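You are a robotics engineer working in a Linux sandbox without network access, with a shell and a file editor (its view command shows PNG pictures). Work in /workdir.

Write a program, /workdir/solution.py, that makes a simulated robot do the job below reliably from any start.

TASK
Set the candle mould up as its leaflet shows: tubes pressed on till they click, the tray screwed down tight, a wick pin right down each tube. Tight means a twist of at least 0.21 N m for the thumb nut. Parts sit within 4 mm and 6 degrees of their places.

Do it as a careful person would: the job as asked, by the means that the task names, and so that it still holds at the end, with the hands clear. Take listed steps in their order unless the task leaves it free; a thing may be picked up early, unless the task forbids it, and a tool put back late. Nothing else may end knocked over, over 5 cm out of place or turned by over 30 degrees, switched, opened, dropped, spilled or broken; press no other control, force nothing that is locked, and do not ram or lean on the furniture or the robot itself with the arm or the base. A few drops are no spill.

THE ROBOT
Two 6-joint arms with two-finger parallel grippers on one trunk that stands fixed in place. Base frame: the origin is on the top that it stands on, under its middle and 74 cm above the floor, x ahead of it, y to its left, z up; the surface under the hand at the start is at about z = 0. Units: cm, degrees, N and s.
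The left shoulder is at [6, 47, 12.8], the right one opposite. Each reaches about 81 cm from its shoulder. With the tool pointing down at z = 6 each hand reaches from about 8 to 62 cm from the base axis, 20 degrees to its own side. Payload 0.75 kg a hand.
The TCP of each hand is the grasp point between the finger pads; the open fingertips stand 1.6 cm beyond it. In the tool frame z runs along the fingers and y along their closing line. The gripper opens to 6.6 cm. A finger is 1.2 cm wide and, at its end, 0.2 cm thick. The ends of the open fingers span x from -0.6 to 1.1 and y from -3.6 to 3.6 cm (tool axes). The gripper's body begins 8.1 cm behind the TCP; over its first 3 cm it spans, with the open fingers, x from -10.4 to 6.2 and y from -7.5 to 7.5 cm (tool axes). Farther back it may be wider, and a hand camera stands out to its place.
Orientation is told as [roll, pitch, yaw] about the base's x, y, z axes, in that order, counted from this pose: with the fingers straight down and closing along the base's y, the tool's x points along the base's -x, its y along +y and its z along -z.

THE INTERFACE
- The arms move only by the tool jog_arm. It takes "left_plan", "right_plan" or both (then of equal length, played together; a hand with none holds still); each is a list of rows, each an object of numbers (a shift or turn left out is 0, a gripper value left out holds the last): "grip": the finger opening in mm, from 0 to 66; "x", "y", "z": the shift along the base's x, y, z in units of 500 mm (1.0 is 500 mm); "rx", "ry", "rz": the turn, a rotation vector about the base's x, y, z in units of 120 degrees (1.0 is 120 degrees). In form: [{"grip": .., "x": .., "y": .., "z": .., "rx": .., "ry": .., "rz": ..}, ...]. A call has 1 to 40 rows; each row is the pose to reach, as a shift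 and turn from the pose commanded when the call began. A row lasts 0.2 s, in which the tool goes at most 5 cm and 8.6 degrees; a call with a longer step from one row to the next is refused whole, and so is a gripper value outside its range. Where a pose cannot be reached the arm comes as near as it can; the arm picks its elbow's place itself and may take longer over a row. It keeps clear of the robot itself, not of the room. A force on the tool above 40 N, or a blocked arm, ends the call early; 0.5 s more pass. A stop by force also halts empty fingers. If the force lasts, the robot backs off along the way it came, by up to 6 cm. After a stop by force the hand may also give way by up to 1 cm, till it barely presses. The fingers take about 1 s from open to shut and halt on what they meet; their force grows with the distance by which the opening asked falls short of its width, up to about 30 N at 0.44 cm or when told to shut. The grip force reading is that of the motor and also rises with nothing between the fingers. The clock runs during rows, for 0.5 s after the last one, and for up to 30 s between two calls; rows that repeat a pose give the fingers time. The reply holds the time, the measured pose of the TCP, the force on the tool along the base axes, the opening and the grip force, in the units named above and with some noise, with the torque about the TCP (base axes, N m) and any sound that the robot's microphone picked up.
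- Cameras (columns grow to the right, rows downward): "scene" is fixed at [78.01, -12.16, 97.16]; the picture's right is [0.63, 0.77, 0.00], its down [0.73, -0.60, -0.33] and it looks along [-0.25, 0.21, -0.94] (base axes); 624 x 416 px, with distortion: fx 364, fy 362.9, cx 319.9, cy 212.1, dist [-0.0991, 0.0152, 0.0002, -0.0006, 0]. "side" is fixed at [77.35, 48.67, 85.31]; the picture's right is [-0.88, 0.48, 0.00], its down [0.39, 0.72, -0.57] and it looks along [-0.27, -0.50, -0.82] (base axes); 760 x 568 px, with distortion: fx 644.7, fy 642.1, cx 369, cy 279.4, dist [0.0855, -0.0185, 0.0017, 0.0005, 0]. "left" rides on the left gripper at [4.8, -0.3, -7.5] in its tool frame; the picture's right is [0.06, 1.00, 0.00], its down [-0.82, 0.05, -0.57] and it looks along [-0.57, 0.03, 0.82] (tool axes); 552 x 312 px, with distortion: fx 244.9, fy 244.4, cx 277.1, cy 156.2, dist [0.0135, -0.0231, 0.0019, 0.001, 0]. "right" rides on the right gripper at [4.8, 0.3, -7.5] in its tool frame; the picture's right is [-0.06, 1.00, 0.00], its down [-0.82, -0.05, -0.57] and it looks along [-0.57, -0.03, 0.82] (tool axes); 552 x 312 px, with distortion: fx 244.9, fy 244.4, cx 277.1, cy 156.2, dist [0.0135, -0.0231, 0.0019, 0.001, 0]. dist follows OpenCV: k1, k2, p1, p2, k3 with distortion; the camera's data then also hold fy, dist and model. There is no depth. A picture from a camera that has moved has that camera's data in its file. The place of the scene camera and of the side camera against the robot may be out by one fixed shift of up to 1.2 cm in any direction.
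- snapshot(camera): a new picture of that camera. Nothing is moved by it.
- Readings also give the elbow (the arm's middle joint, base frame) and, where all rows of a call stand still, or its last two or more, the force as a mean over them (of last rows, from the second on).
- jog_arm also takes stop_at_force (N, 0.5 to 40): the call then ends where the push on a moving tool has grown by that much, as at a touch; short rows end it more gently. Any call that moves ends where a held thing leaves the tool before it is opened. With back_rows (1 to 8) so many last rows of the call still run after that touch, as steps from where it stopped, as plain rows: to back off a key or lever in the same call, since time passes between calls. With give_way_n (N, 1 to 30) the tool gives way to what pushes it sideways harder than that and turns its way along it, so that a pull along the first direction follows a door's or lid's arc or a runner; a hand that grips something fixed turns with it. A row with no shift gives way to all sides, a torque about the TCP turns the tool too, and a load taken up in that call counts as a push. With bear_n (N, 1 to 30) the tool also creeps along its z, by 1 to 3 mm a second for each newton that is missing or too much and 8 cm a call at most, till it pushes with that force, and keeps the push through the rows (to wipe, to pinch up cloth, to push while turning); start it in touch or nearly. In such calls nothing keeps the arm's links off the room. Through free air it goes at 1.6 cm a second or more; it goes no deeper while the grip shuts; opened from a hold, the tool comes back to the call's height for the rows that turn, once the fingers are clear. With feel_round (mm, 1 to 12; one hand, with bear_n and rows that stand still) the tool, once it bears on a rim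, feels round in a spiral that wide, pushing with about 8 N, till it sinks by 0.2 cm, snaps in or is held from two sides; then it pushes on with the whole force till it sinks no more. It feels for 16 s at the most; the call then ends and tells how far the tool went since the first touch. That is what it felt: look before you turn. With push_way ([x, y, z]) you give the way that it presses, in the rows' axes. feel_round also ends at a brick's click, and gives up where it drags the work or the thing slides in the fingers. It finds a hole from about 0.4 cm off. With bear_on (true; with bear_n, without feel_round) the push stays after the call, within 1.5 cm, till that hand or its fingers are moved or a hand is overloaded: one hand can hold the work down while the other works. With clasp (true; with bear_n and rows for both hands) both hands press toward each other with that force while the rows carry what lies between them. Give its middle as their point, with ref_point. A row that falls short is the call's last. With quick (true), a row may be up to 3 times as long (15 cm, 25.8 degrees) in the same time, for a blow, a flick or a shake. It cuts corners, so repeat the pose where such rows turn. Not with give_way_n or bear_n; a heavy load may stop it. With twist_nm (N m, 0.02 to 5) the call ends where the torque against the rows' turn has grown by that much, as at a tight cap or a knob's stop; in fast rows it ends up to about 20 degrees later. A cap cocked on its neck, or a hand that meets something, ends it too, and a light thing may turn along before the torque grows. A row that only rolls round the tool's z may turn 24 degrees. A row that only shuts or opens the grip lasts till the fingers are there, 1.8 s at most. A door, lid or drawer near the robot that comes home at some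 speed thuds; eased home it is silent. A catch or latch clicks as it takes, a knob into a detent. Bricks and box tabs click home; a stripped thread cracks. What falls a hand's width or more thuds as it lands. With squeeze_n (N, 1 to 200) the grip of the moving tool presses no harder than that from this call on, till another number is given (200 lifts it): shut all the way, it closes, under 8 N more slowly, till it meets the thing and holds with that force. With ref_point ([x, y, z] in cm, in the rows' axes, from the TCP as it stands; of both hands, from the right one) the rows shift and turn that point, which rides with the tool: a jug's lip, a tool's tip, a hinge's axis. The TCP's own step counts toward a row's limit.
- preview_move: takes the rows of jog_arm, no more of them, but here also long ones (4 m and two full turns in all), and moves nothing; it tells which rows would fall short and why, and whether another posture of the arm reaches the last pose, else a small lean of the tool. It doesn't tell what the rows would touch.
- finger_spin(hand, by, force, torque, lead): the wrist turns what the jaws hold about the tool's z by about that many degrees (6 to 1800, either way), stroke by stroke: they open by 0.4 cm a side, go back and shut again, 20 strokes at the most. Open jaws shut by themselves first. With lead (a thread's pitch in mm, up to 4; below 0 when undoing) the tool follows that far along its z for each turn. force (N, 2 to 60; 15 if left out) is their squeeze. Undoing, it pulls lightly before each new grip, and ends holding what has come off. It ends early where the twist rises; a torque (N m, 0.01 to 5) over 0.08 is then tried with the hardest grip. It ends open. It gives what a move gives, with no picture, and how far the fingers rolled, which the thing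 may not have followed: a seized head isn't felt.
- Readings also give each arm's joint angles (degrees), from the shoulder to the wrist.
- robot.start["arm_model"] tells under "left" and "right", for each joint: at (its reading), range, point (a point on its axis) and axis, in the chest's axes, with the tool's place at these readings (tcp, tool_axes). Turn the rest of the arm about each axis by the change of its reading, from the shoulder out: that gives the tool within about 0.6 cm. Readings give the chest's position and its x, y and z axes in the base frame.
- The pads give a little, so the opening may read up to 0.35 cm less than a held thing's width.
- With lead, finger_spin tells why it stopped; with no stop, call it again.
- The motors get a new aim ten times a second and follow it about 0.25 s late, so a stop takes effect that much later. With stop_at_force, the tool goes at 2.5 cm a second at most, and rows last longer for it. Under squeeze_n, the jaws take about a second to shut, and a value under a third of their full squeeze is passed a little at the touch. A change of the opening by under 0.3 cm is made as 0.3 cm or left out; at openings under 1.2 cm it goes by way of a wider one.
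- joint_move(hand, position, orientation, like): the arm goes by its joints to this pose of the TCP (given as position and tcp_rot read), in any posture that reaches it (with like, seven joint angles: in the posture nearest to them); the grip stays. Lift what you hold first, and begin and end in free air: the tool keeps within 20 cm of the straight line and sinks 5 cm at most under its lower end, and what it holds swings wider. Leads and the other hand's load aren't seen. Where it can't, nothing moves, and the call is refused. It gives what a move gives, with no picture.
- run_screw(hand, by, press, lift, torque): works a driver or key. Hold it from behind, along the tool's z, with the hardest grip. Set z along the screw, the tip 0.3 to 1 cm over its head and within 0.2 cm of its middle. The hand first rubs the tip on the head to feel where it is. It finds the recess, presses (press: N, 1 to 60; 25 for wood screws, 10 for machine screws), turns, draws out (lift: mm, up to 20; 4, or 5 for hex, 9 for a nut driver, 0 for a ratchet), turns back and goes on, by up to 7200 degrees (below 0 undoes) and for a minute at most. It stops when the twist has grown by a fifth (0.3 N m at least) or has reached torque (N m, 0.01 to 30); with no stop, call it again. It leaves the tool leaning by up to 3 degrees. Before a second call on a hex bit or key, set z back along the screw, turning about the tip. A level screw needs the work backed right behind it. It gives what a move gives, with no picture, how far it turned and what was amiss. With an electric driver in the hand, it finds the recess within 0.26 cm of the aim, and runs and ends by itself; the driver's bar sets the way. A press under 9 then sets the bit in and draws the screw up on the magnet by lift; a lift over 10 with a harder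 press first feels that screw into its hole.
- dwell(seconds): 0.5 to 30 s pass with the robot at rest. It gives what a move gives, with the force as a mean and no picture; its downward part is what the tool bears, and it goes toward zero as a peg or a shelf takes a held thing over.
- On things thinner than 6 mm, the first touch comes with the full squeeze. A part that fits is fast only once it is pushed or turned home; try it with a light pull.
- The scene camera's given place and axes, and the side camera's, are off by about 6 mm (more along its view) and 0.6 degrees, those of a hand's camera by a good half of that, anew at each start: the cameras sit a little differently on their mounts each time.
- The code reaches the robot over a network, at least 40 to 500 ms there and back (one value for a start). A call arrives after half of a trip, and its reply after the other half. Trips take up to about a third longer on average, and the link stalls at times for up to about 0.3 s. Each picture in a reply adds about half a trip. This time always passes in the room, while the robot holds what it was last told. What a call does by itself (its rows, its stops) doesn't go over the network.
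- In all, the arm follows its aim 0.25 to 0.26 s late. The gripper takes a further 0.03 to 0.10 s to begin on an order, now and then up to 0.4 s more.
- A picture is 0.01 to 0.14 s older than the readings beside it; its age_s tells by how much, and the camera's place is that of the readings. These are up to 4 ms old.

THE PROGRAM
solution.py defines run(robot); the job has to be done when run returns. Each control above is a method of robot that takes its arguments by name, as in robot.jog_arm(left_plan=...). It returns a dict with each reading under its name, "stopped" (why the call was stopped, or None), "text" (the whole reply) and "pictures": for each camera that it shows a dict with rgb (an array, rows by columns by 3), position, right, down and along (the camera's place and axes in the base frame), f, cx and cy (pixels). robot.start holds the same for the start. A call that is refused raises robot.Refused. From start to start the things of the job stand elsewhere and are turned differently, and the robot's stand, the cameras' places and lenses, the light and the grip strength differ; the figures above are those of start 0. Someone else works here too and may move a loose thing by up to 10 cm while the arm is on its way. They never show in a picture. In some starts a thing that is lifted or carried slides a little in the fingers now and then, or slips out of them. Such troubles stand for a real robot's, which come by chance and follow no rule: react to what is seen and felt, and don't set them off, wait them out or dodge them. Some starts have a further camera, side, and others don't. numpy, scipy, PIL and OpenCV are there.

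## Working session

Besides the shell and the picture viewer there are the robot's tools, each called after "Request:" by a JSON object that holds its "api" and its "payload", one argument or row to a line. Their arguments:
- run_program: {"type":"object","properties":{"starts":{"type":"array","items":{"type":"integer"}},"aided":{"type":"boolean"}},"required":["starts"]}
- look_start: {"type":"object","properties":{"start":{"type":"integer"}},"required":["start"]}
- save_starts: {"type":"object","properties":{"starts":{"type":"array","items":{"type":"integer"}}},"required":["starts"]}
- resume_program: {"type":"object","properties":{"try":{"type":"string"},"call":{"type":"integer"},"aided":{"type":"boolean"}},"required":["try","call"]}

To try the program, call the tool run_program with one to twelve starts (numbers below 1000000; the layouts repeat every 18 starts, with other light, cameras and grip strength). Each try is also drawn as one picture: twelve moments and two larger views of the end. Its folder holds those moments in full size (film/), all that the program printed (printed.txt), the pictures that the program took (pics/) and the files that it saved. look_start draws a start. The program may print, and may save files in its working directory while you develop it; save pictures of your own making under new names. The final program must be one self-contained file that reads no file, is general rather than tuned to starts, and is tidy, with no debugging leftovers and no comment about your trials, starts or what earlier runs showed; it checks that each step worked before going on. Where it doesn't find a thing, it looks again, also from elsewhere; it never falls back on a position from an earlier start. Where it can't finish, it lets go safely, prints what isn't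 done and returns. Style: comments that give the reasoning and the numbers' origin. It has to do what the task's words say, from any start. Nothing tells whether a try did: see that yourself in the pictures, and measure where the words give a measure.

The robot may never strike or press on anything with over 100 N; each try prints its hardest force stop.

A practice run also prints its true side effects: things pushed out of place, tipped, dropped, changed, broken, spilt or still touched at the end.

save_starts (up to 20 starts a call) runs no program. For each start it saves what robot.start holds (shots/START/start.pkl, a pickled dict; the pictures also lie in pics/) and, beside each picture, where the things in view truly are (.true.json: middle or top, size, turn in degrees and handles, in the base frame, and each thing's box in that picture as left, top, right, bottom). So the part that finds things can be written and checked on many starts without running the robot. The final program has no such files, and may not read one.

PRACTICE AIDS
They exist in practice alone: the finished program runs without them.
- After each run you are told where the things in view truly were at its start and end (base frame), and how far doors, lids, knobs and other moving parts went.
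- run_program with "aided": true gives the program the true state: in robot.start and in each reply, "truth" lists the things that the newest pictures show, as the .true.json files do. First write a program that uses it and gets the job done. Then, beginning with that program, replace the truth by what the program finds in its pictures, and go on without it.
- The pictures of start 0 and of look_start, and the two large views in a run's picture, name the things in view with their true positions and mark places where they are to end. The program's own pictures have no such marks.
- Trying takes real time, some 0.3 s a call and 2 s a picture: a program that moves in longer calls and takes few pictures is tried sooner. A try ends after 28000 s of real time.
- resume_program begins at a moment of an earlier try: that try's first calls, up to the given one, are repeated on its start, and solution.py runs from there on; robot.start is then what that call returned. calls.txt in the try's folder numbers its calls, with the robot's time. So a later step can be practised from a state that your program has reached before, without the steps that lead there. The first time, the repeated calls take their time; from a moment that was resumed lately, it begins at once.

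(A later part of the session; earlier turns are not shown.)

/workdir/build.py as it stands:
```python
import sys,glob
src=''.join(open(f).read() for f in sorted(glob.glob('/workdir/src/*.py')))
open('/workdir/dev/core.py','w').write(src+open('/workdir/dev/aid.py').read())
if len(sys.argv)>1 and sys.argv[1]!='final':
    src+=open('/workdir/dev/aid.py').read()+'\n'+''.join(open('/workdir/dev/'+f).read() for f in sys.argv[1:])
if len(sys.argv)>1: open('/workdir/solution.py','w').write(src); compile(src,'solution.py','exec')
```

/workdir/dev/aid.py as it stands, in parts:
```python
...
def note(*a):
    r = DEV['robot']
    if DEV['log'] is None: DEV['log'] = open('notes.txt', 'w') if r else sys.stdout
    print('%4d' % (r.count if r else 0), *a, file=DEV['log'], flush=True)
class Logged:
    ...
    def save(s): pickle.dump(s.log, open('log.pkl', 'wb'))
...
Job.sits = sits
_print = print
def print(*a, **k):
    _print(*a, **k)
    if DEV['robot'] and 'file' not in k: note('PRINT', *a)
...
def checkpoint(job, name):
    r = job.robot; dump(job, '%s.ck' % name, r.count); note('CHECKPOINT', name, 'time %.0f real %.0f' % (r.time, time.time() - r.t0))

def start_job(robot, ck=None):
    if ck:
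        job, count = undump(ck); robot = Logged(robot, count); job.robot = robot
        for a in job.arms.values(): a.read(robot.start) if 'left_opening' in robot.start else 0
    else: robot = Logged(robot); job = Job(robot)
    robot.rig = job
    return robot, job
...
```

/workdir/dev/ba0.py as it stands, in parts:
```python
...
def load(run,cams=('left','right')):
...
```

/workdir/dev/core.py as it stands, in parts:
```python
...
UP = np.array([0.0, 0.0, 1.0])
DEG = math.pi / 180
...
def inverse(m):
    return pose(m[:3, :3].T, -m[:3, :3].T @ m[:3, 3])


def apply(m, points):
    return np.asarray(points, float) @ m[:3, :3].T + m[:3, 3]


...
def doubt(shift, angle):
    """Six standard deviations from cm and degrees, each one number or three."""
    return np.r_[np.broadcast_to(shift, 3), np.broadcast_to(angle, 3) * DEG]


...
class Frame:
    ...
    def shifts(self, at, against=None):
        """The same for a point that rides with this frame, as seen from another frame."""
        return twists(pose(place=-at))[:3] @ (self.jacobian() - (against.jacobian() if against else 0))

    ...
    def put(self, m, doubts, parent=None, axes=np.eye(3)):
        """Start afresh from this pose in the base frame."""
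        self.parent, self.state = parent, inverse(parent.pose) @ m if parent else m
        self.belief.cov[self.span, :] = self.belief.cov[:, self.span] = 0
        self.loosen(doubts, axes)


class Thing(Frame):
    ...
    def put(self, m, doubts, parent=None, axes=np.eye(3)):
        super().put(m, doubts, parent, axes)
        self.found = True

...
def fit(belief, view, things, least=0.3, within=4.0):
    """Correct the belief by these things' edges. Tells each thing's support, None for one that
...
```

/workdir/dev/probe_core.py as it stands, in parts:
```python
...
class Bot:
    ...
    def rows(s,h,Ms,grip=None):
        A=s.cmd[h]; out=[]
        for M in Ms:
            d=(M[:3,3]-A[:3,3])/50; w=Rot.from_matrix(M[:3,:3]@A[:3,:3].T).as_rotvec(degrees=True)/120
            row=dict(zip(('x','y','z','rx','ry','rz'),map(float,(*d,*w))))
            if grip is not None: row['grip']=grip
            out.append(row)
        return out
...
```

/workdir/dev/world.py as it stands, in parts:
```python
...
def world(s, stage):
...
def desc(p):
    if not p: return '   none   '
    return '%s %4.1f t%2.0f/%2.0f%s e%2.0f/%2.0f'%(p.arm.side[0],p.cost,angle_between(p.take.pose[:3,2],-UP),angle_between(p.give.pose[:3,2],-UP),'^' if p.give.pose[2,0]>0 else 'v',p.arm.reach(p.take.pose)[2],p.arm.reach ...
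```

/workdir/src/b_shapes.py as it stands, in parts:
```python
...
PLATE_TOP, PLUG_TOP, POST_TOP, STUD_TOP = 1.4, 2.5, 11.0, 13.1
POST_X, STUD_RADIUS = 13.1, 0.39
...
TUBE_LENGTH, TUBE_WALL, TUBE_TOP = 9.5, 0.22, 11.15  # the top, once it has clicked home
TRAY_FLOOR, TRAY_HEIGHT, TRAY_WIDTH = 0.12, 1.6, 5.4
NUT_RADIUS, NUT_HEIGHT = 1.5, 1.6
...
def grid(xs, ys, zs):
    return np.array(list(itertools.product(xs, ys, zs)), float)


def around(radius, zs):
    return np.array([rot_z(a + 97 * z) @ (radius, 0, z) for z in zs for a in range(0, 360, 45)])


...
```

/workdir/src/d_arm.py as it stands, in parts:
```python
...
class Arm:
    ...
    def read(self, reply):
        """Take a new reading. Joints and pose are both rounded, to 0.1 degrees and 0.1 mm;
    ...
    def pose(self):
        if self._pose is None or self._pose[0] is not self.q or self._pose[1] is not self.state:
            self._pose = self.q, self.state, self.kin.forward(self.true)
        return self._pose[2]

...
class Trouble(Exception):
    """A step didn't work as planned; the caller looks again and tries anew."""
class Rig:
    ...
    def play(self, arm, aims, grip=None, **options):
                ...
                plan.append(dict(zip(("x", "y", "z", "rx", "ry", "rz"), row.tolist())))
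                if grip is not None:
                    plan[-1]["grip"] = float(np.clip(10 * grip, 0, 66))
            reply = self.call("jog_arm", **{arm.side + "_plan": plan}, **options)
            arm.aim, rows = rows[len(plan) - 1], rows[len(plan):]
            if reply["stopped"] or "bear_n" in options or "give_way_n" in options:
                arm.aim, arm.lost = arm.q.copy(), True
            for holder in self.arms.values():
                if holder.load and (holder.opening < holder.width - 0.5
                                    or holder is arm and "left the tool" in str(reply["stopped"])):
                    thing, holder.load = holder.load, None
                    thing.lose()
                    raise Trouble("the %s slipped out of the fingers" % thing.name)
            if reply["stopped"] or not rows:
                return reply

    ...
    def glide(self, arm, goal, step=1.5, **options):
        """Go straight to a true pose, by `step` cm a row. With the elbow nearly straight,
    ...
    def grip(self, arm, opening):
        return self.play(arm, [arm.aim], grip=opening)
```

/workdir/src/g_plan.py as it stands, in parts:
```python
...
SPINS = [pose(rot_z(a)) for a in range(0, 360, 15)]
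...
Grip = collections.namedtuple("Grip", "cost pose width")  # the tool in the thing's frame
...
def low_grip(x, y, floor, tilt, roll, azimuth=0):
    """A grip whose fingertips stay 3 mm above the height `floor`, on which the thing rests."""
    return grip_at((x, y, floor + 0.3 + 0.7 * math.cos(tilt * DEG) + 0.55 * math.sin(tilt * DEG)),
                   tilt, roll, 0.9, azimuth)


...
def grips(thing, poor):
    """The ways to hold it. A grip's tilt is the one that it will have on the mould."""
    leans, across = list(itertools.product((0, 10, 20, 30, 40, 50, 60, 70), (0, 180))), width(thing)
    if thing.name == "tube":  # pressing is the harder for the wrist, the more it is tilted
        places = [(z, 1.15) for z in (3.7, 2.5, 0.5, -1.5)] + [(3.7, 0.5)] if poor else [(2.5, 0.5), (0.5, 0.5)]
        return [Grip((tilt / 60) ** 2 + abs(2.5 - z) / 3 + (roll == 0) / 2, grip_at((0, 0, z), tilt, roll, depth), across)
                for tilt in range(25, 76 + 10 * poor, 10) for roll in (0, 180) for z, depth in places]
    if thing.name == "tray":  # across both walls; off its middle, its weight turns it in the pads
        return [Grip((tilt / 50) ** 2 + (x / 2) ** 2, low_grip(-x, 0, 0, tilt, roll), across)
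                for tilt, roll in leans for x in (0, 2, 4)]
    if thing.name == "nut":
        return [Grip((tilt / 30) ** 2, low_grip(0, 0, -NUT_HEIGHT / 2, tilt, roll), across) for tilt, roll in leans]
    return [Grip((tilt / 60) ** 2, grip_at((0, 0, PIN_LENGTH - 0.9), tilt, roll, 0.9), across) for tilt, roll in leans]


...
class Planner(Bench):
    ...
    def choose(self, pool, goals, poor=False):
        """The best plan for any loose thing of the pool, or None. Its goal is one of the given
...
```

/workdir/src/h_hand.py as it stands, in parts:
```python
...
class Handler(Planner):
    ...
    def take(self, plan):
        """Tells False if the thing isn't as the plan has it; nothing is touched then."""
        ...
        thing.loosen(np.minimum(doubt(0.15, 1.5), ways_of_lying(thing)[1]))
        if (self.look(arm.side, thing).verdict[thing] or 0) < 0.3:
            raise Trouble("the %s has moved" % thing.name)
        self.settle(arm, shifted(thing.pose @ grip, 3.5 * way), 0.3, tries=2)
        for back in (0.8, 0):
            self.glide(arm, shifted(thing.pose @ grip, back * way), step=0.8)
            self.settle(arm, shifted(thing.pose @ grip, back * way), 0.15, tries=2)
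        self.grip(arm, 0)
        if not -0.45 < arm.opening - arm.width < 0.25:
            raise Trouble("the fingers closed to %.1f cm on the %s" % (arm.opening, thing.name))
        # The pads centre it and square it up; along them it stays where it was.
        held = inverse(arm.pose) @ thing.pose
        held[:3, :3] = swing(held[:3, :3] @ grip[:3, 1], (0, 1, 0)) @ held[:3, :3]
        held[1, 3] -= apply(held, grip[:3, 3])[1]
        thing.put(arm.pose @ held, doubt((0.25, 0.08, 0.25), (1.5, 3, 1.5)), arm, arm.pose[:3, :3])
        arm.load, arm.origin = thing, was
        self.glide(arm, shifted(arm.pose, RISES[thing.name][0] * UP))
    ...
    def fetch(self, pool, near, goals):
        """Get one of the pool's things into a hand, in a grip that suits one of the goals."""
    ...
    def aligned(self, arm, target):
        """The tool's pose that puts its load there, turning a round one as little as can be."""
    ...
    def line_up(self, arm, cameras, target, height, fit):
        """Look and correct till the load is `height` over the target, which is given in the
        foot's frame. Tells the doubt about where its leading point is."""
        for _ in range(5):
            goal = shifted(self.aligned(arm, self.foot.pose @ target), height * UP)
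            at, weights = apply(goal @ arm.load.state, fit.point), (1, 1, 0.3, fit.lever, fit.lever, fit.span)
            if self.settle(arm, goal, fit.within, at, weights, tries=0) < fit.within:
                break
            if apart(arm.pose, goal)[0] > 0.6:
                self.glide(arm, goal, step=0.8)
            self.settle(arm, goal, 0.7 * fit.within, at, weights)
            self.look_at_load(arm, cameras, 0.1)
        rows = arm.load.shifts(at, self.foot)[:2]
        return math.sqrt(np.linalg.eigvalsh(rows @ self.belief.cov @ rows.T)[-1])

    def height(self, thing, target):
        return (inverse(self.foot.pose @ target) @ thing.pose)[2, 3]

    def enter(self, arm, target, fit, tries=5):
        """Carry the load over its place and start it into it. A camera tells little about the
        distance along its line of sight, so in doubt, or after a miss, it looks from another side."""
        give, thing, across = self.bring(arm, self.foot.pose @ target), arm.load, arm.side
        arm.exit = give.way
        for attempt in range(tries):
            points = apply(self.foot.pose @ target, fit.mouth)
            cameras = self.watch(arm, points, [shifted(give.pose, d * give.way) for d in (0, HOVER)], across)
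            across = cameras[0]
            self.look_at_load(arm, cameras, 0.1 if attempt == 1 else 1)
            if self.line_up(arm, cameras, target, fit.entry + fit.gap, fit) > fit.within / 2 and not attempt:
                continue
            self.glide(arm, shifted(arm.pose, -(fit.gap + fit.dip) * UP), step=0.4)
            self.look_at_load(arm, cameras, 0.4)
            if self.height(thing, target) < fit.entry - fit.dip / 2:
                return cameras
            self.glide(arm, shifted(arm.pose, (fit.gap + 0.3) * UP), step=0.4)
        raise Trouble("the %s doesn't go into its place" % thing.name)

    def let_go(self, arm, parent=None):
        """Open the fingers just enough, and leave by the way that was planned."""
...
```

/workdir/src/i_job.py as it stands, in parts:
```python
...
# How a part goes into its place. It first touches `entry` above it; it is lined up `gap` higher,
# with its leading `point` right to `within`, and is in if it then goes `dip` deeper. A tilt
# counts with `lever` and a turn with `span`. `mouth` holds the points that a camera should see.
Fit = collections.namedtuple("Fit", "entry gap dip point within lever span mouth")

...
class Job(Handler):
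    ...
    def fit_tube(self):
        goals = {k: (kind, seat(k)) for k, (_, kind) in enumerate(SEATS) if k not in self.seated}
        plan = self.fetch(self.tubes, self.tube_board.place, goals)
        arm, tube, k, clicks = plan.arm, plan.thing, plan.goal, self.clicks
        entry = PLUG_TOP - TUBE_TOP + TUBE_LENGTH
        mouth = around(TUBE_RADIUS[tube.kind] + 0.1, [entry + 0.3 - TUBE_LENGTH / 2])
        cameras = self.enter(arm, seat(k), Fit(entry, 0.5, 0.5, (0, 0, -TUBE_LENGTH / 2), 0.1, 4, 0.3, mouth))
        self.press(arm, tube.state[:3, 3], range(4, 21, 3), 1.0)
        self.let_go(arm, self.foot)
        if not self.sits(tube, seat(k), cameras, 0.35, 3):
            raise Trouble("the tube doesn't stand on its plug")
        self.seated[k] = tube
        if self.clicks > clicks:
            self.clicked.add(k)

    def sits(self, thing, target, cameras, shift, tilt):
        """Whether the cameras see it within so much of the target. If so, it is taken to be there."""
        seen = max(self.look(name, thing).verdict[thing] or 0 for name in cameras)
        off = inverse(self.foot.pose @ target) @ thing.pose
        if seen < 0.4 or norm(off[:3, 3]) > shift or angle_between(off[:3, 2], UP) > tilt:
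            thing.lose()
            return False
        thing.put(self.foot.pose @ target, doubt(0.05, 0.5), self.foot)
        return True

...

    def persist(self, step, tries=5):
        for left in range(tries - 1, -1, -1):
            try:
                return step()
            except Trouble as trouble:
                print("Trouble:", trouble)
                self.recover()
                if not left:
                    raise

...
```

Request:
{"api": "resume_program", "payload": {
  "try": "runs/021_start3",
  "call": 219
}}

```text
start 3: the program ran to its end; ended at 576 s after 140 calls; force stops 0; side effects: none; picture: runs/022_start3/film.png
truly, at the start (base frame, cm): candle mould foot middle [35.0, 4.8, 6.6], turned 95.0 degrees; pouring tray middle [49.6, 5.8, 0.8], turned 79.0 degrees; wick pin middle [36.5, 26.1, 6.9], turned 87.0 degrees; wick pin middle [36.7, 30.5, 6.9], turned 87.0 degrees; wick pin middle [36.9, 34.9, 6.9], turned 87.0 degrees; wick pin middle [37.2, 39.3, 6.9], turned 87.0 degrees; slim mould tube middle [44.8, -29.7, 2.3], turned 26.0 degrees; stout mould tube middle [46.7, -17.2, 5.7], turned 86.0 degrees; stout mould tube middle [33.7, -28.5, 2.9], turned 19.0 degrees; slim mould tube middle [37.3, -19.5, 2.3], turned -118.0 degrees; thumb nut middle [44.0, 31.6, 1.7], turned 0.0 degrees; thumb nut middle [48.1, 24.3, 1.7], turned 134.0 degrees; candle mould leaflet middle [17.0, 4.9, 13.3], turned 87.0 degrees; tube board middle [41.9, -21.3, 1.3], turned 86.0 degrees; wick pin board middle [41.4, 32.4, 2.7], turned 87.0 degrees
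truly, at the end (base frame, cm): candle mould foot middle [35.0, 4.8, 6.6], turned 95.0 degrees; pouring tray middle [49.4, 5.7, 0.8], turned 78.0 degrees; wick pin middle [36.5, 26.1, 6.9], turned 87.0 degrees; wick pin middle [36.7, 30.5, 6.9], turned 87.0 degrees; wick pin middle [36.9, 34.9, 6.9], turned 87.0 degrees; wick pin middle [37.2, 39.3, 6.9], turned 87.0 degrees; slim mould tube middle [34.3, 12.5, 6.4], turned -131.0 degrees; stout mould tube middle [34.7, 7.6, 6.4], turned 76.0 degrees; stout mould tube middle [35.2, 2.0, 6.4], turned -69.0 degrees; slim mould tube middle [35.6, -3.0, 6.4], turned -68.0 degrees; thumb nut middle [44.0, 31.6, 1.7], turned 0.0 degrees; thumb nut middle [48.1, 24.3, 1.7], turned 134.0 degrees; wick pin board middle [41.4, 32.4, 2.7], turned 87.0 degrees; candle mould leaflet middle [17.0, 4.9, 13.3], turned 87.0 degrees; tube board middle [41.9, -21.3, 1.3], turned 86.0 degrees
x 0 y 0 left tilt 40 open 5.35 turn in grip [ 0.01 -1.02 -0.05] shift [ 0.04 -0.01  0.08] place [49.7   6.9   3.29]
x 0 y 0 left tilt 39 open 5.35 turn in grip [ 0.47 -0.43  0.19] shift [-0.09 -0.01  0.13] place [49.68  7.02  6.57]
x 4 y 0 left tilt 40 open 5.35 turn in grip [-0.97 -1.7  -0.2 ] shift [-0.02 -0.03  0.16] place [49.64  6.73  3.49]
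x 4 y 0 left tilt 40 open 5.35 turn in grip [-0.2 -1.1 -0.4] shift [-0.01 -0.02  0.11] place [49.53  6.83  6.8 ]
x 8 y 0 left tilt 39 open 5.35 turn in grip [-0.83  1.12 -0.86] shift [ 0.08 -0.13 -0.12] place [49.46  6.66  2.95]
x 8 y 0 left tilt 39 open 5.35 turn in grip [-0.88  1.39 -0.79] shift [ 0.07 -0.12 -0.19] place [49.39  6.94  6.05]
x 4 y 2.64 left tilt 40 open 0.20 turn in grip [-2.64 -0.48  0.02] shift [-0.01 -0.02 -0.22] place [49.69  6.54  3.12]
x 4 y 2.64 left tilt 39 open 0.20 turn in grip [-2.12 -0.22  0.05] shift [ 0.1  -0.01 -0.22] place [49.58  6.58  6.32]
x 8 y 2.64 left tilt 30 open 0.20 turn in grip [0.58 0.47 0.26] shift [ 0.13 -0.02 -0.16] place [49.47  6.91  3.11]
x 8 y 2.64 left tilt 29 open 0.20 turn in grip [-0.11  0.79  0.14] shift [ 0.13 -0.05 -0.2 ] place [49.52  7.07  6.71]
x 10.01 y 0 left tilt 29 open 0.20 turn in grip [1.92 2.23 0.63] shift [-0.11 -0.04 -0.17] place [49.46  6.85  2.99]
x 10.01 y 0 left tilt 29 open 0.20 turn in grip [2.1  2.42 0.74] shift [-0.12 -0.   -0.21] place [49.33  6.91  6.2 ]
```

```bash
cd /workdir; python3 - <<'EOF'
def sub(f,a,b,n=1):
    s=open(f).read(); assert s.count(a)>=1,(f,a); open(f,'w').write(s.replace(a,b) if n==0 else s.replace(a,b,n))
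f='src/g_plan.py'
sub(f,'''    if thing.name == "tray":  # across both walls; off its middle, its weight turns it in the pads
        return [Grip((tilt / 50) ** 2 + (x / 2) ** 2, low_grip(-x, 0, 0, tilt, roll), across)
                for tilt, roll in leans for x in (0, 2, 4)]
''','''    if thing.name == "tray":  # across both walls, or by one; it is light enough to be held at an end
        holds = [(x, y, 0) for x in ((6, 9) if poor else (0, 3, 7)) for y in (0, -2.62, 2.62)]
        holds += [(10, y, 90 * way) for y in ((-1.4, 1.4) if poor else (0,)) for way in (-1, 1)]
        return [Grip((tilt / 50) ** 2 + (x / 7) ** 2 + (y != 0 or azimuth != 0) / 2,
                     low_grip(-x, y, TRAY_FLOOR, tilt + 5 * poor, roll, azimuth), TRAY_WALL if y or azimuth else across)
                for tilt, roll in leans for x, y, azimuth in holds]
''')
sub('src/b_shapes.py','TRAY_FLOOR, TRAY_HEIGHT, TRAY_WIDTH = 0.12, 1.6, 5.4','TRAY_FLOOR, TRAY_WALL, TRAY_HEIGHT, TRAY_WIDTH = 0.12, 0.2, 1.6, 5.4')
sub('src/d_arm.py','holder.opening < holder.width - 0.5','holder.opening < holder.width - min(0.5, holder.width / 2)')
f='src/h_hand.py'
sub(f,'if not -0.45 < arm.opening - arm.width < 0.25:','if not -min(0.45, arm.width / 2) < arm.opening - arm.width < 0.25:')
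sub(f,'''            at, weights = apply(goal @ arm.load.state, fit.point), (1''','''            at, weights = apply(goal @ arm.load.state, fit.tips).mean(0), (1''')
sub(f,'''        rows = arm.load.shifts(at, self.foot)[:2]
        return math.sqrt(np.linalg.eigvalsh(rows @ self.belief.cov @ rows.T)[-1])

    def height(self, thing, target):
        return (inverse(self.foot.pose @ target) @ thing.pose)[2, 3]
''','''        rows = [arm.load.shifts(tip, self.foot)[:2] for tip in apply(arm.load.pose, fit.tips)]
        return math.sqrt(max(np.linalg.eigvalsh(r @ self.belief.cov @ r.T)[-1] for r in rows))

    def height(self, thing, target, fit):
        return (apply(inverse(self.foot.pose @ target) @ thing.pose, fit.tips) - fit.tips)[:, 2].max()
''')
sub(f,'self.height(thing, target) <','self.height(thing, target, fit) <')
sub(f,'its leading point is','its tips are')
f='src/i_job.py'
sub(f,'with its leading `point` right','with its leading `tips` right')
sub(f,'dip point within','dip tips within')
sub(f,'(0, 0, -TUBE_LENGTH / 2), 0.1','[-TUBE_LENGTH / 2 * UP], 0.1')
sub(f,'''    def persist(''','''    def fit_tray(self):
        target, entry = pose(None, TUBE_TOP * UP), STUD_TOP - TUBE_TOP
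        arm = self.fetch([self.tray], self.tray.place, {0: (None, target)}).arm
        holes = grid((-POST_X, POST_X), [0], [0])
        mouth = np.vstack([around(0.6, [entry]) + hole for hole in holes])
        cameras = self.enter(arm, target, Fit(entry, 0.4, 0.7, holes, 0.07, 4, POST_X, mouth))
        self.glide(arm, self.aligned(arm, self.foot.pose @ target), step=0.4)
        self.let_go(arm, self.foot)
        if not self.sits(self.tray, target, cameras, 0.3, 2):
            raise Trouble("the tray doesn't lie on the tubes")

    def persist(''')
sub(f,'''        thing.put(self.foot.pose @ target, doubt(0.05, 0.5), self.foot)''','''        thing.put(self.foot.pose @ target, doubt(0.05, 3 / thing.radius), self.foot)''')
f='dev/aid.py'
sub(f,"""_print = print""","""_lu, _h = Handler.line_up, Handler.height
def tips(self, thing, target, fit):
    m = min([inverse(self.foot.pose @ target) @ thing.pose @ s for s in (SPINS[0], SPINS[12])], key=lambda m: -m[0, 0]) if thing is self.tray else inverse(self.foot.pose @ target) @ thing.pose
    note('   TIPS', *(apply(m, fit.tips) - fit.tips), 'tilt', m[:2, 2] / DEG)
def lu(self, arm, cameras, target, height, fit):
    r = _lu(self, arm, cameras, target, height, fit); tips(self, arm.load, target, fit); return r
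def hh(self, thing, target, fit):
    tips(self, thing, target, fit); return _h(self, thing, target, fit)
Handler.line_up, Handler.height = lu, hh
_print = print""")
EOF
cat > dev/t32.py <<'EOF'
from world import *
for s in range(int(sys.argv[1]),18,2):
    j=world(s,0); t0=time.time()
    p=j.choose([j.tray],{0:(None,pose(None,TUBE_TOP*UP))})
    print('%2d'%s,desc(p),p and (p.grip.pose[:3,3],p.grip.width, p.take.cost.round(1),p.give.cost.round(1)),'%.0fs'%(time.time()-t0),flush=True)
EOF
python3 build.py; cd dev; (OMP_NUM_THREADS=1 python3 t32.py 0 > /tmp/a0 & OMP_NUM_THREADS=1 python3 t32.py 1 > /tmp/a1; wait); sort -n /tmp/a0 /tmp/a1 | sed 's/np.float64//g'
```

```text
   0   choose [tray]  -> None (1.0s)
   0   choose [tray]  -> Plan(2.2 left tray take 1.4 [47.16  7.    1.93]/30 give 0.0 [32.33  5.28 13.08]/30) goal 0 (0.7s)
   0   choose [tray]  -> Plan(3.3 right tray take 1.4 [ 56.79 -12.03   1.93]/30 give 0.0 [ 47.02 -11.11  13.08]/30) goal 0 (0.6s)
   0   choose [tray]  -> Plan(3.6 right tray take 1.7 [ 54.05 -10.1    1.93]/30 give 0.0 [39.93 -7.57 13.08]/30) goal 0 (0.6s)
   0   choose [tray]  -> Plan(3.7 left tray take 1.5 [59.92 12.23  1.81]/40 give 0.0 [47.95 12.56 12.96]/40) goal 0 (0.6s)
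   0   choose [tray]  -> Plan(3.7 right tray take 1.9 [55.62 -8.05  1.93]/30 give 0.0 [41.68 -8.16 13.08]/30) goal 0 (0.5s)
   0   choose [tray]  -> Plan(4.2 left tray take 2.3 [54.02 12.72  1.93]/30 give 0.0 [38.95 12.9  13.08]/30) goal 0 (0.7s)
   0   choose [tray]  -> Plan(4.8 left tray take 2.6 [58.17 10.25  2.19]/40 give 0.1 [48.3  12.97 13.34]/40) goal 0 (0.6s)
   0   choose [tray]  -> Plan(5.0 left tray take 3.3 [55.01 11.73  2.01]/20 give 0.1 [42.2  13.41 13.16]/20) goal 0 (0.6s)
   0   choose [tray]  -> Plan(5.3 left tray take 3.1 [59.05 16.2   1.81]/40 give 0.0 [43.65 13.47 12.96]/40) goal 0 (0.6s)
   0   choose [tray]  -> Plan(5.5 left tray take 3.2 [58.98 13.55  2.19]/40 give 0.1 [41.87 13.18 13.34]/40) goal 0 (0.6s)
   0   choose [tray]  -> Plan(5.9 left tray take 3.7 [56.38 10.71  2.19]/40 give 0.2 [38.32 12.64 13.34]/40) goal 0 (0.5s)
   0   choose [tray]  -> Plan(6.0 left tray take 3.7 [56.03 13.61  2.19]/40 give 0.1 [42.18 12.45 13.34]/40) goal 0 (0.6s)
   0   choose [tray]  -> Plan(6.0 right tray take 3.7 [59.17 -9.45  2.19]/40 give 0.1 [40.26 -6.24 13.34]/40) goal 0 (0.5s)
   0   choose [tray]  -> Plan(6.0 right tray take 4.4 [58.05 -5.56  2.19]/40 give 0.0 [46.   -8.05 13.34]/40) goal 0 (0.5s)
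   0   choose [tray]  -> Plan(6.4 left tray take 2.6 [64.58 16.54  1.81]/40 give 0.6 [43.77 16.81 12.96]/40) goal 0 (0.5s)
   0   choose [tray]  -> Plan(7.2 right tray take 4.0 [59.69 -4.92  2.1 ]/50 give 0.6 [49.52 -2.2  13.25]/50) goal 0 (0.5s)
   0   choose [tray]  -> Plan(8.8 left tray take 6.6 [59.94  9.41  1.81]/40 give 0.0 [43.85  7.66 12.96]/40) goal 0 (1.0s)
   0   choose [tray]  True -> None (0.6s)
   0   choose [tray]  True -> Plan(8.8 left tray take 6.6 [59.94  9.41  1.81]/40 give 0.0 [43.85  7.66 12.96]/40) goal 0 (0.7s)
 0 l  4.2 t30/30^ e58/96 (array([-7.71, -2.62,  1.93]), 0.2, (2.3), (0.0)) 1s
 1 l  5.5 t40/40v e51/95 (array([-7.35, -2.62,  2.19]), 0.2, (3.2), (0.1)) 1s
 2 r  3.6 t30/30^ e57/88 (array([-7.71,  2.62,  1.93]), 0.2, (1.7), (0.0)) 1s
 3 l  2.2 t30/30^ e69/97 (array([-0.71, -2.62,  1.93]), 0.2, (1.4), (0.0)) 1s
 4 l  5.3 t40/40^ e53/89 (array([-7.81, -2.62,  1.81]), 0.2, (3.1), (0.0)) 1s
 5 l  8.8 t40/40^ e40/93 (array([-7.81, -2.62,  1.81]), 0.2, (6.6), (0.0)) 1s
 6 l  4.8 t40/40v e53/76 (array([-7.35,  2.62,  2.19]), 0.2, (2.6), (0.1)) 1s
 7 r  6.0 t40/40v e50/79 (array([-7.35,  0.  ,  2.19]), 5.4, (4.4), (0.0)) 1s
 8    none    None 1s
 9 l  3.7 t40/40^ e60/70 (array([-7.81,  2.62,  1.81]), 0.2, (1.5), (0.0)) 1s
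10 r  3.7 t30/30^ e50/84 (array([-7.71,  2.62,  1.93]), 0.2, (1.9), (0.0)) 1s
11 l  5.0 t20/20^ e49/81 (array([-7.59, -2.62,  2.01]), 0.2, (3.3), (0.1)) 1s
12 r  6.0 t40/40v e45/96 (array([-7.35,  2.62,  2.19]), 0.2, (3.7), (0.1)) 1s
13 r  7.2 t50/50v e52/64 (array([-7.5 , -2.62,  2.1 ]), 0.2, (4.0), (0.6)) 1s
14 l  6.4 t40/40^ e66/104 (array([-10.  ,  -0.81,   1.81]), 0.2, (2.6), (0.6)) 1s
15 l  5.9 t40/40v e64/112 (array([-7.35, -2.62,  2.19]), 0.2, (3.7), (0.2)) 1s
16 l  6.0 t40/40v e53/95 (array([-7.35, -2.62,  2.19]), 0.2, (3.7), (0.1)) 1s
17 r  3.3 t30/30^ e62/74 (array([-7.71, -2.62,  1.93]), 0.2, (1.4), (0.0)) 1s
```

```bash
cd /workdir; cat >> dev/aid.py <<'EOF'
def resume(robot, name):
    import glob
    s = os.getcwd().rsplit('_start', 1)[1]
    f = sorted(glob.glob('/workdir/runs/*_start%s/%s.ck' % (s, name)))[-1]
    return start_job(robot, f)
EOF
cat > dev/q6.py <<'EOF'
def run(robot):
    robot, job = resume(robot, 'tubes')
    try:
        job.persist(job.fit_tray, 2); checkpoint(job, 'tray')
    except Exception: traceback.print_exc()
    finally: robot.save()
EOF
python3 build.py q6.py; tail -qn1 runs/021_start{0,14}/notes.txt
cat > dev/g.sh <<'EOF'
#!/bin/bash
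for d in "$@"; do echo "== $d"; egrep "choose|CHECKPOINT|heard|REL|PRINT|SITS|stopped|line_up|TIPS|reach" /workdir/runs/$d/notes.txt | cut -c1-170 | sed 's/\[slim,stout,slim,stout,slim,stout\]//'; done
EOF
chmod +x dev/g.sh
```

```text
 230 CHECKPOINT tubes time 412 real 477
 315 CHECKPOINT tubes time 601 real 628
```

Request:
{"api": "resume_program", "payload": {
  "try": "runs/021_start3",
  "call": 219
}}

```text
start 3: the program ran to its end; ended at 452 s after 44 calls; force stops 0; side effects: none; picture: runs/023_start3/film.png
truly, at the start (base frame, cm): candle mould foot middle [35.0, 4.8, 6.6], turned 95.0 degrees; pouring tray middle [49.6, 5.8, 0.8], turned 79.0 degrees; wick pin middle [36.5, 26.1, 6.9], turned 87.0 degrees; wick pin middle [36.7, 30.5, 6.9], turned 87.0 degrees; wick pin middle [36.9, 34.9, 6.9], turned 87.0 degrees; wick pin middle [37.2, 39.3, 6.9], turned 87.0 degrees; slim mould tube middle [44.8, -29.7, 2.3], turned 26.0 degrees; stout mould tube middle [46.7, -17.2, 5.7], turned 86.0 degrees; stout mould tube middle [33.7, -28.5, 2.9], turned 19.0 degrees; slim mould tube middle [37.3, -19.5, 2.3], turned -118.0 degrees; thumb nut middle [44.0, 31.6, 1.7], turned 0.0 degrees; thumb nut middle [48.1, 24.3, 1.7], turned 134.0 degrees; candle mould leaflet middle [17.0, 4.9, 13.3], turned 87.0 degrees; tube board middle [41.9, -21.3, 1.3], turned 86.0 degrees; wick pin board middle [41.4, 32.4, 2.7], turned 87.0 degrees
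truly, at the end (base frame, cm): candle mould foot middle [35.0, 4.8, 6.6], turned 95.0 degrees; pouring tray middle [34.9, 4.7, 11.9], turned 95.0 degrees; wick pin middle [36.5, 26.1, 6.9], turned 87.0 degrees; wick pin middle [36.7, 30.5, 6.9], turned 87.0 degrees; wick pin middle [36.9, 34.9, 6.9], turned 87.0 degrees; wick pin middle [37.2, 39.3, 6.9], turned 87.0 degrees; slim mould tube middle [34.3, 12.5, 6.4], turned -131.0 degrees; stout mould tube middle [34.7, 7.6, 6.4], turned 76.0 degrees; stout mould tube middle [35.2, 2.0, 6.4], turned -69.0 degrees; slim mould tube middle [35.6, -3.0, 6.4], turned -68.0 degrees; thumb nut middle [44.0, 31.6, 1.7], turned 0.0 degrees; thumb nut middle [48.1, 24.3, 1.7], turned 134.0 degrees; candle mould leaflet middle [17.0, 4.9, 13.3], turned 87.0 degrees; tube board middle [41.9, -21.3, 1.3], turned 86.0 degrees; wick pin board middle [41.4, 32.4, 2.7], turned 87.0 degrees
```

Request:
{"api": "resume_program", "payload": {
  "try": "runs/021_start0",
  "call": 230
}}

```text
start 0: the program ran to its end; ended at 667 s after 119 calls; force stops 0; side effects: none; picture: runs/024_start0/film.png
truly, at the start (base frame, cm): candle mould foot middle [41.3, 5.1, 6.6], turned 88.0 degrees; pouring tray middle [55.4, 4.7, 0.8], turned 81.0 degrees; wick pin middle [41.2, 27.4, 6.9], turned 76.0 degrees; wick pin middle [42.3, 31.7, 6.9], turned 76.0 degrees; wick pin middle [43.3, 35.9, 6.9], turned 76.0 degrees; wick pin middle [44.4, 40.2, 6.9], turned 76.0 degrees; slim mould tube middle [52.3, -23.0, 2.3], turned 12.0 degrees; stout mould tube middle [54.3, -16.7, 5.7], turned 99.0 degrees; stout mould tube middle [48.0, -30.6, 3.0], turned 87.0 degrees; slim mould tube middle [42.7, -12.9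, 1.4], turned 99.0 degrees; thumb nut middle [46.9, 23.8, 1.7], turned -101.0 degrees; thumb nut middle [48.9, 36.8, 1.7], turned -84.0 degrees; candle mould leaflet middle [19.3, 10.2, 13.3], turned 90.0 degrees; tube board middle [50.5, -21.9, 1.3], turned 99.0 degrees; wick pin board middle [47.2, 32.6, 2.7], turned 76.0 degrees
truly, at the end (base frame, cm): candle mould foot middle [41.3, 5.1, 6.6], turned 88.0 degrees; pouring tray middle [41.2, 4.7, 11.9], turned 70.0 degrees; wick pin middle [41.2, 27.4, 6.9], turned 76.0 degrees; wick pin middle [42.3, 31.7, 6.9], turned 76.0 degrees; wick pin middle [43.3, 35.9, 6.9], turned 76.0 degrees; wick pin middle [44.4, 40.2, 6.9], turned 76.0 degrees; slim mould tube middle [41.5, 12.9, 6.4], turned -107.0 degrees; stout mould tube middle [41.4, 7.9, 6.4], turned 118.0 degrees; stout mould tube middle [41.2, 2.3, 6.4], turned -61.0 degrees; slim mould tube middle [41.0, -2.7, 6.4], turned 14.0 degrees; thumb nut middle [46.9, 23.8, 1.7], turned -101.0 degrees; thumb nut middle [48.9, 36.8, 1.7], turned -84.0 degrees; tube board middle [50.5, -21.8, 1.3], turned 99.0 degrees; wick pin board middle [47.2, 32.6, 2.7], turned 76.0 degrees
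Trouble: the tray slipped out of the fingers
Trouble: no tray is to be seen where a hand can take it
Traceback (most recent call last):
  File "solution.py", line 2145, in run
    job.persist(job.fit_tray, 2); checkpoint(job, 'tray')
    ~~~~~~~~~~~^^^^^^^^^^^^^^^^^
  File "solution.py", line 1949, in persist
    return step()
  File "solution.py", line 1937, in fit_tray
    arm = self.fetch([self.tray], self.tray.place, {0: (None, target)}).arm
          ~~~~~~~~~~^^^^^^^^^^^^^^^^^^^^^^^^^^^^^^^^^^^^^^^^^^^^^^^^^^^
  File "solution.py", line 1749, in fetch
    plan = plan and self.choose(pool, goals) or self.hunt(pool, near, lambda: self.choose(pool, goals))
                                                ~~~~~~~~~^^^^^^^^^^^^^^^^^^^^^^^^^^^^^^^^^^^^^^^^^^^^^^
  File "solution.py", line 2051, in g
    t = time.time(); r = f(self, *a, **k)
                         ~^^^^^^^^^^^^^^^
  File "solution.py", line 1506, in hunt
    raise Trouble("no %s is to be seen where a hand can take it" % pool[0].name)
core.Trouble: no tray is to be seen where a hand can take it
```

```bash
cd /workdir && ls && ls src dev runs && wc -l src/* && cat build.py
```

```text
build.py
dev
kin0.py
pics
runs
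shots
solution.py
src
start0
view
dev:
005_start0.pkl
005_start11.pkl
007_start13.cal
008_start0.cal
008_start7.cal
aid.py
ba0.py
core.py
crop.py
fingers.pkl
g.sh
p1.py
p2.py
p3.py
p4.py
probe_core.py
q1.py
q2.py
q3.py
q4.py
q5.py
q6.py
show.py
t1.py
t10.py
t11.py
t12.py
t13.py
t14.py
t15.py
t16.py
t17.py
t18.py
t19.py
t2.py
t20.py
t21.py
t22.py
t23.py
t24.py
t25.py
t26.py
t27.py
t28.py
t29.py
t3.py
t30.py
t31.py
t32.py
t4.py
t5.py
t6.py
t7.py
t8.py
t9.py
top.py
vis0.py
world.py

runs:
002_start0
003_start0
004_start0
004_start17
004_start3
005_start0
005_start11
006_start0
007_start0
007_start13
007_start7
008_start0
008_start7
009_start0
009_start9
010_start1
010_start12
010_start17
010_start4
010_start5
010_start8
011_start0
011_start12
012_start0
013_start0
014_start0
015_start0
016_start0
016_start1
016_start5
017_start1
018_start1
019_start1
019_start5
020_start0
020_start14
020_start5
020_start8
021_start0
021_start14
021_start3
021_start5
021_start8
022_start3
023_start3
024_start0

src:
a_geom.py
b_shapes.py
c_vision.py
d_arm.py
e_find.py
f_bench.py
g_plan.py
h_hand.py
i_job.py
   174 src/a_geom.py
   247 src/b_shapes.py
   447 src/c_vision.py
   409 src/d_arm.py
   128 src/e_find.py
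   125 src/f_bench.py
   151 src/g_plan.py
   176 src/h_hand.py
   124 src/i_job.py
  1981 total
import sys,glob
src=''.join(open(f).read() for f in sorted(glob.glob('/workdir/src/*.py')))
open('/workdir/dev/core.py','w').write(src+open('/workdir/dev/aid.py').read())
if len(sys.argv)>1 and sys.argv[1]!='final':
    src+=open('/workdir/dev/aid.py').read()+'\n'+''.join(open('/workdir/dev/'+f).read() for f in sys.argv[1:])
if len(sys.argv)>1: open('/workdir/solution.py','w').write(src); compile(src,'solution.py','exec')
```

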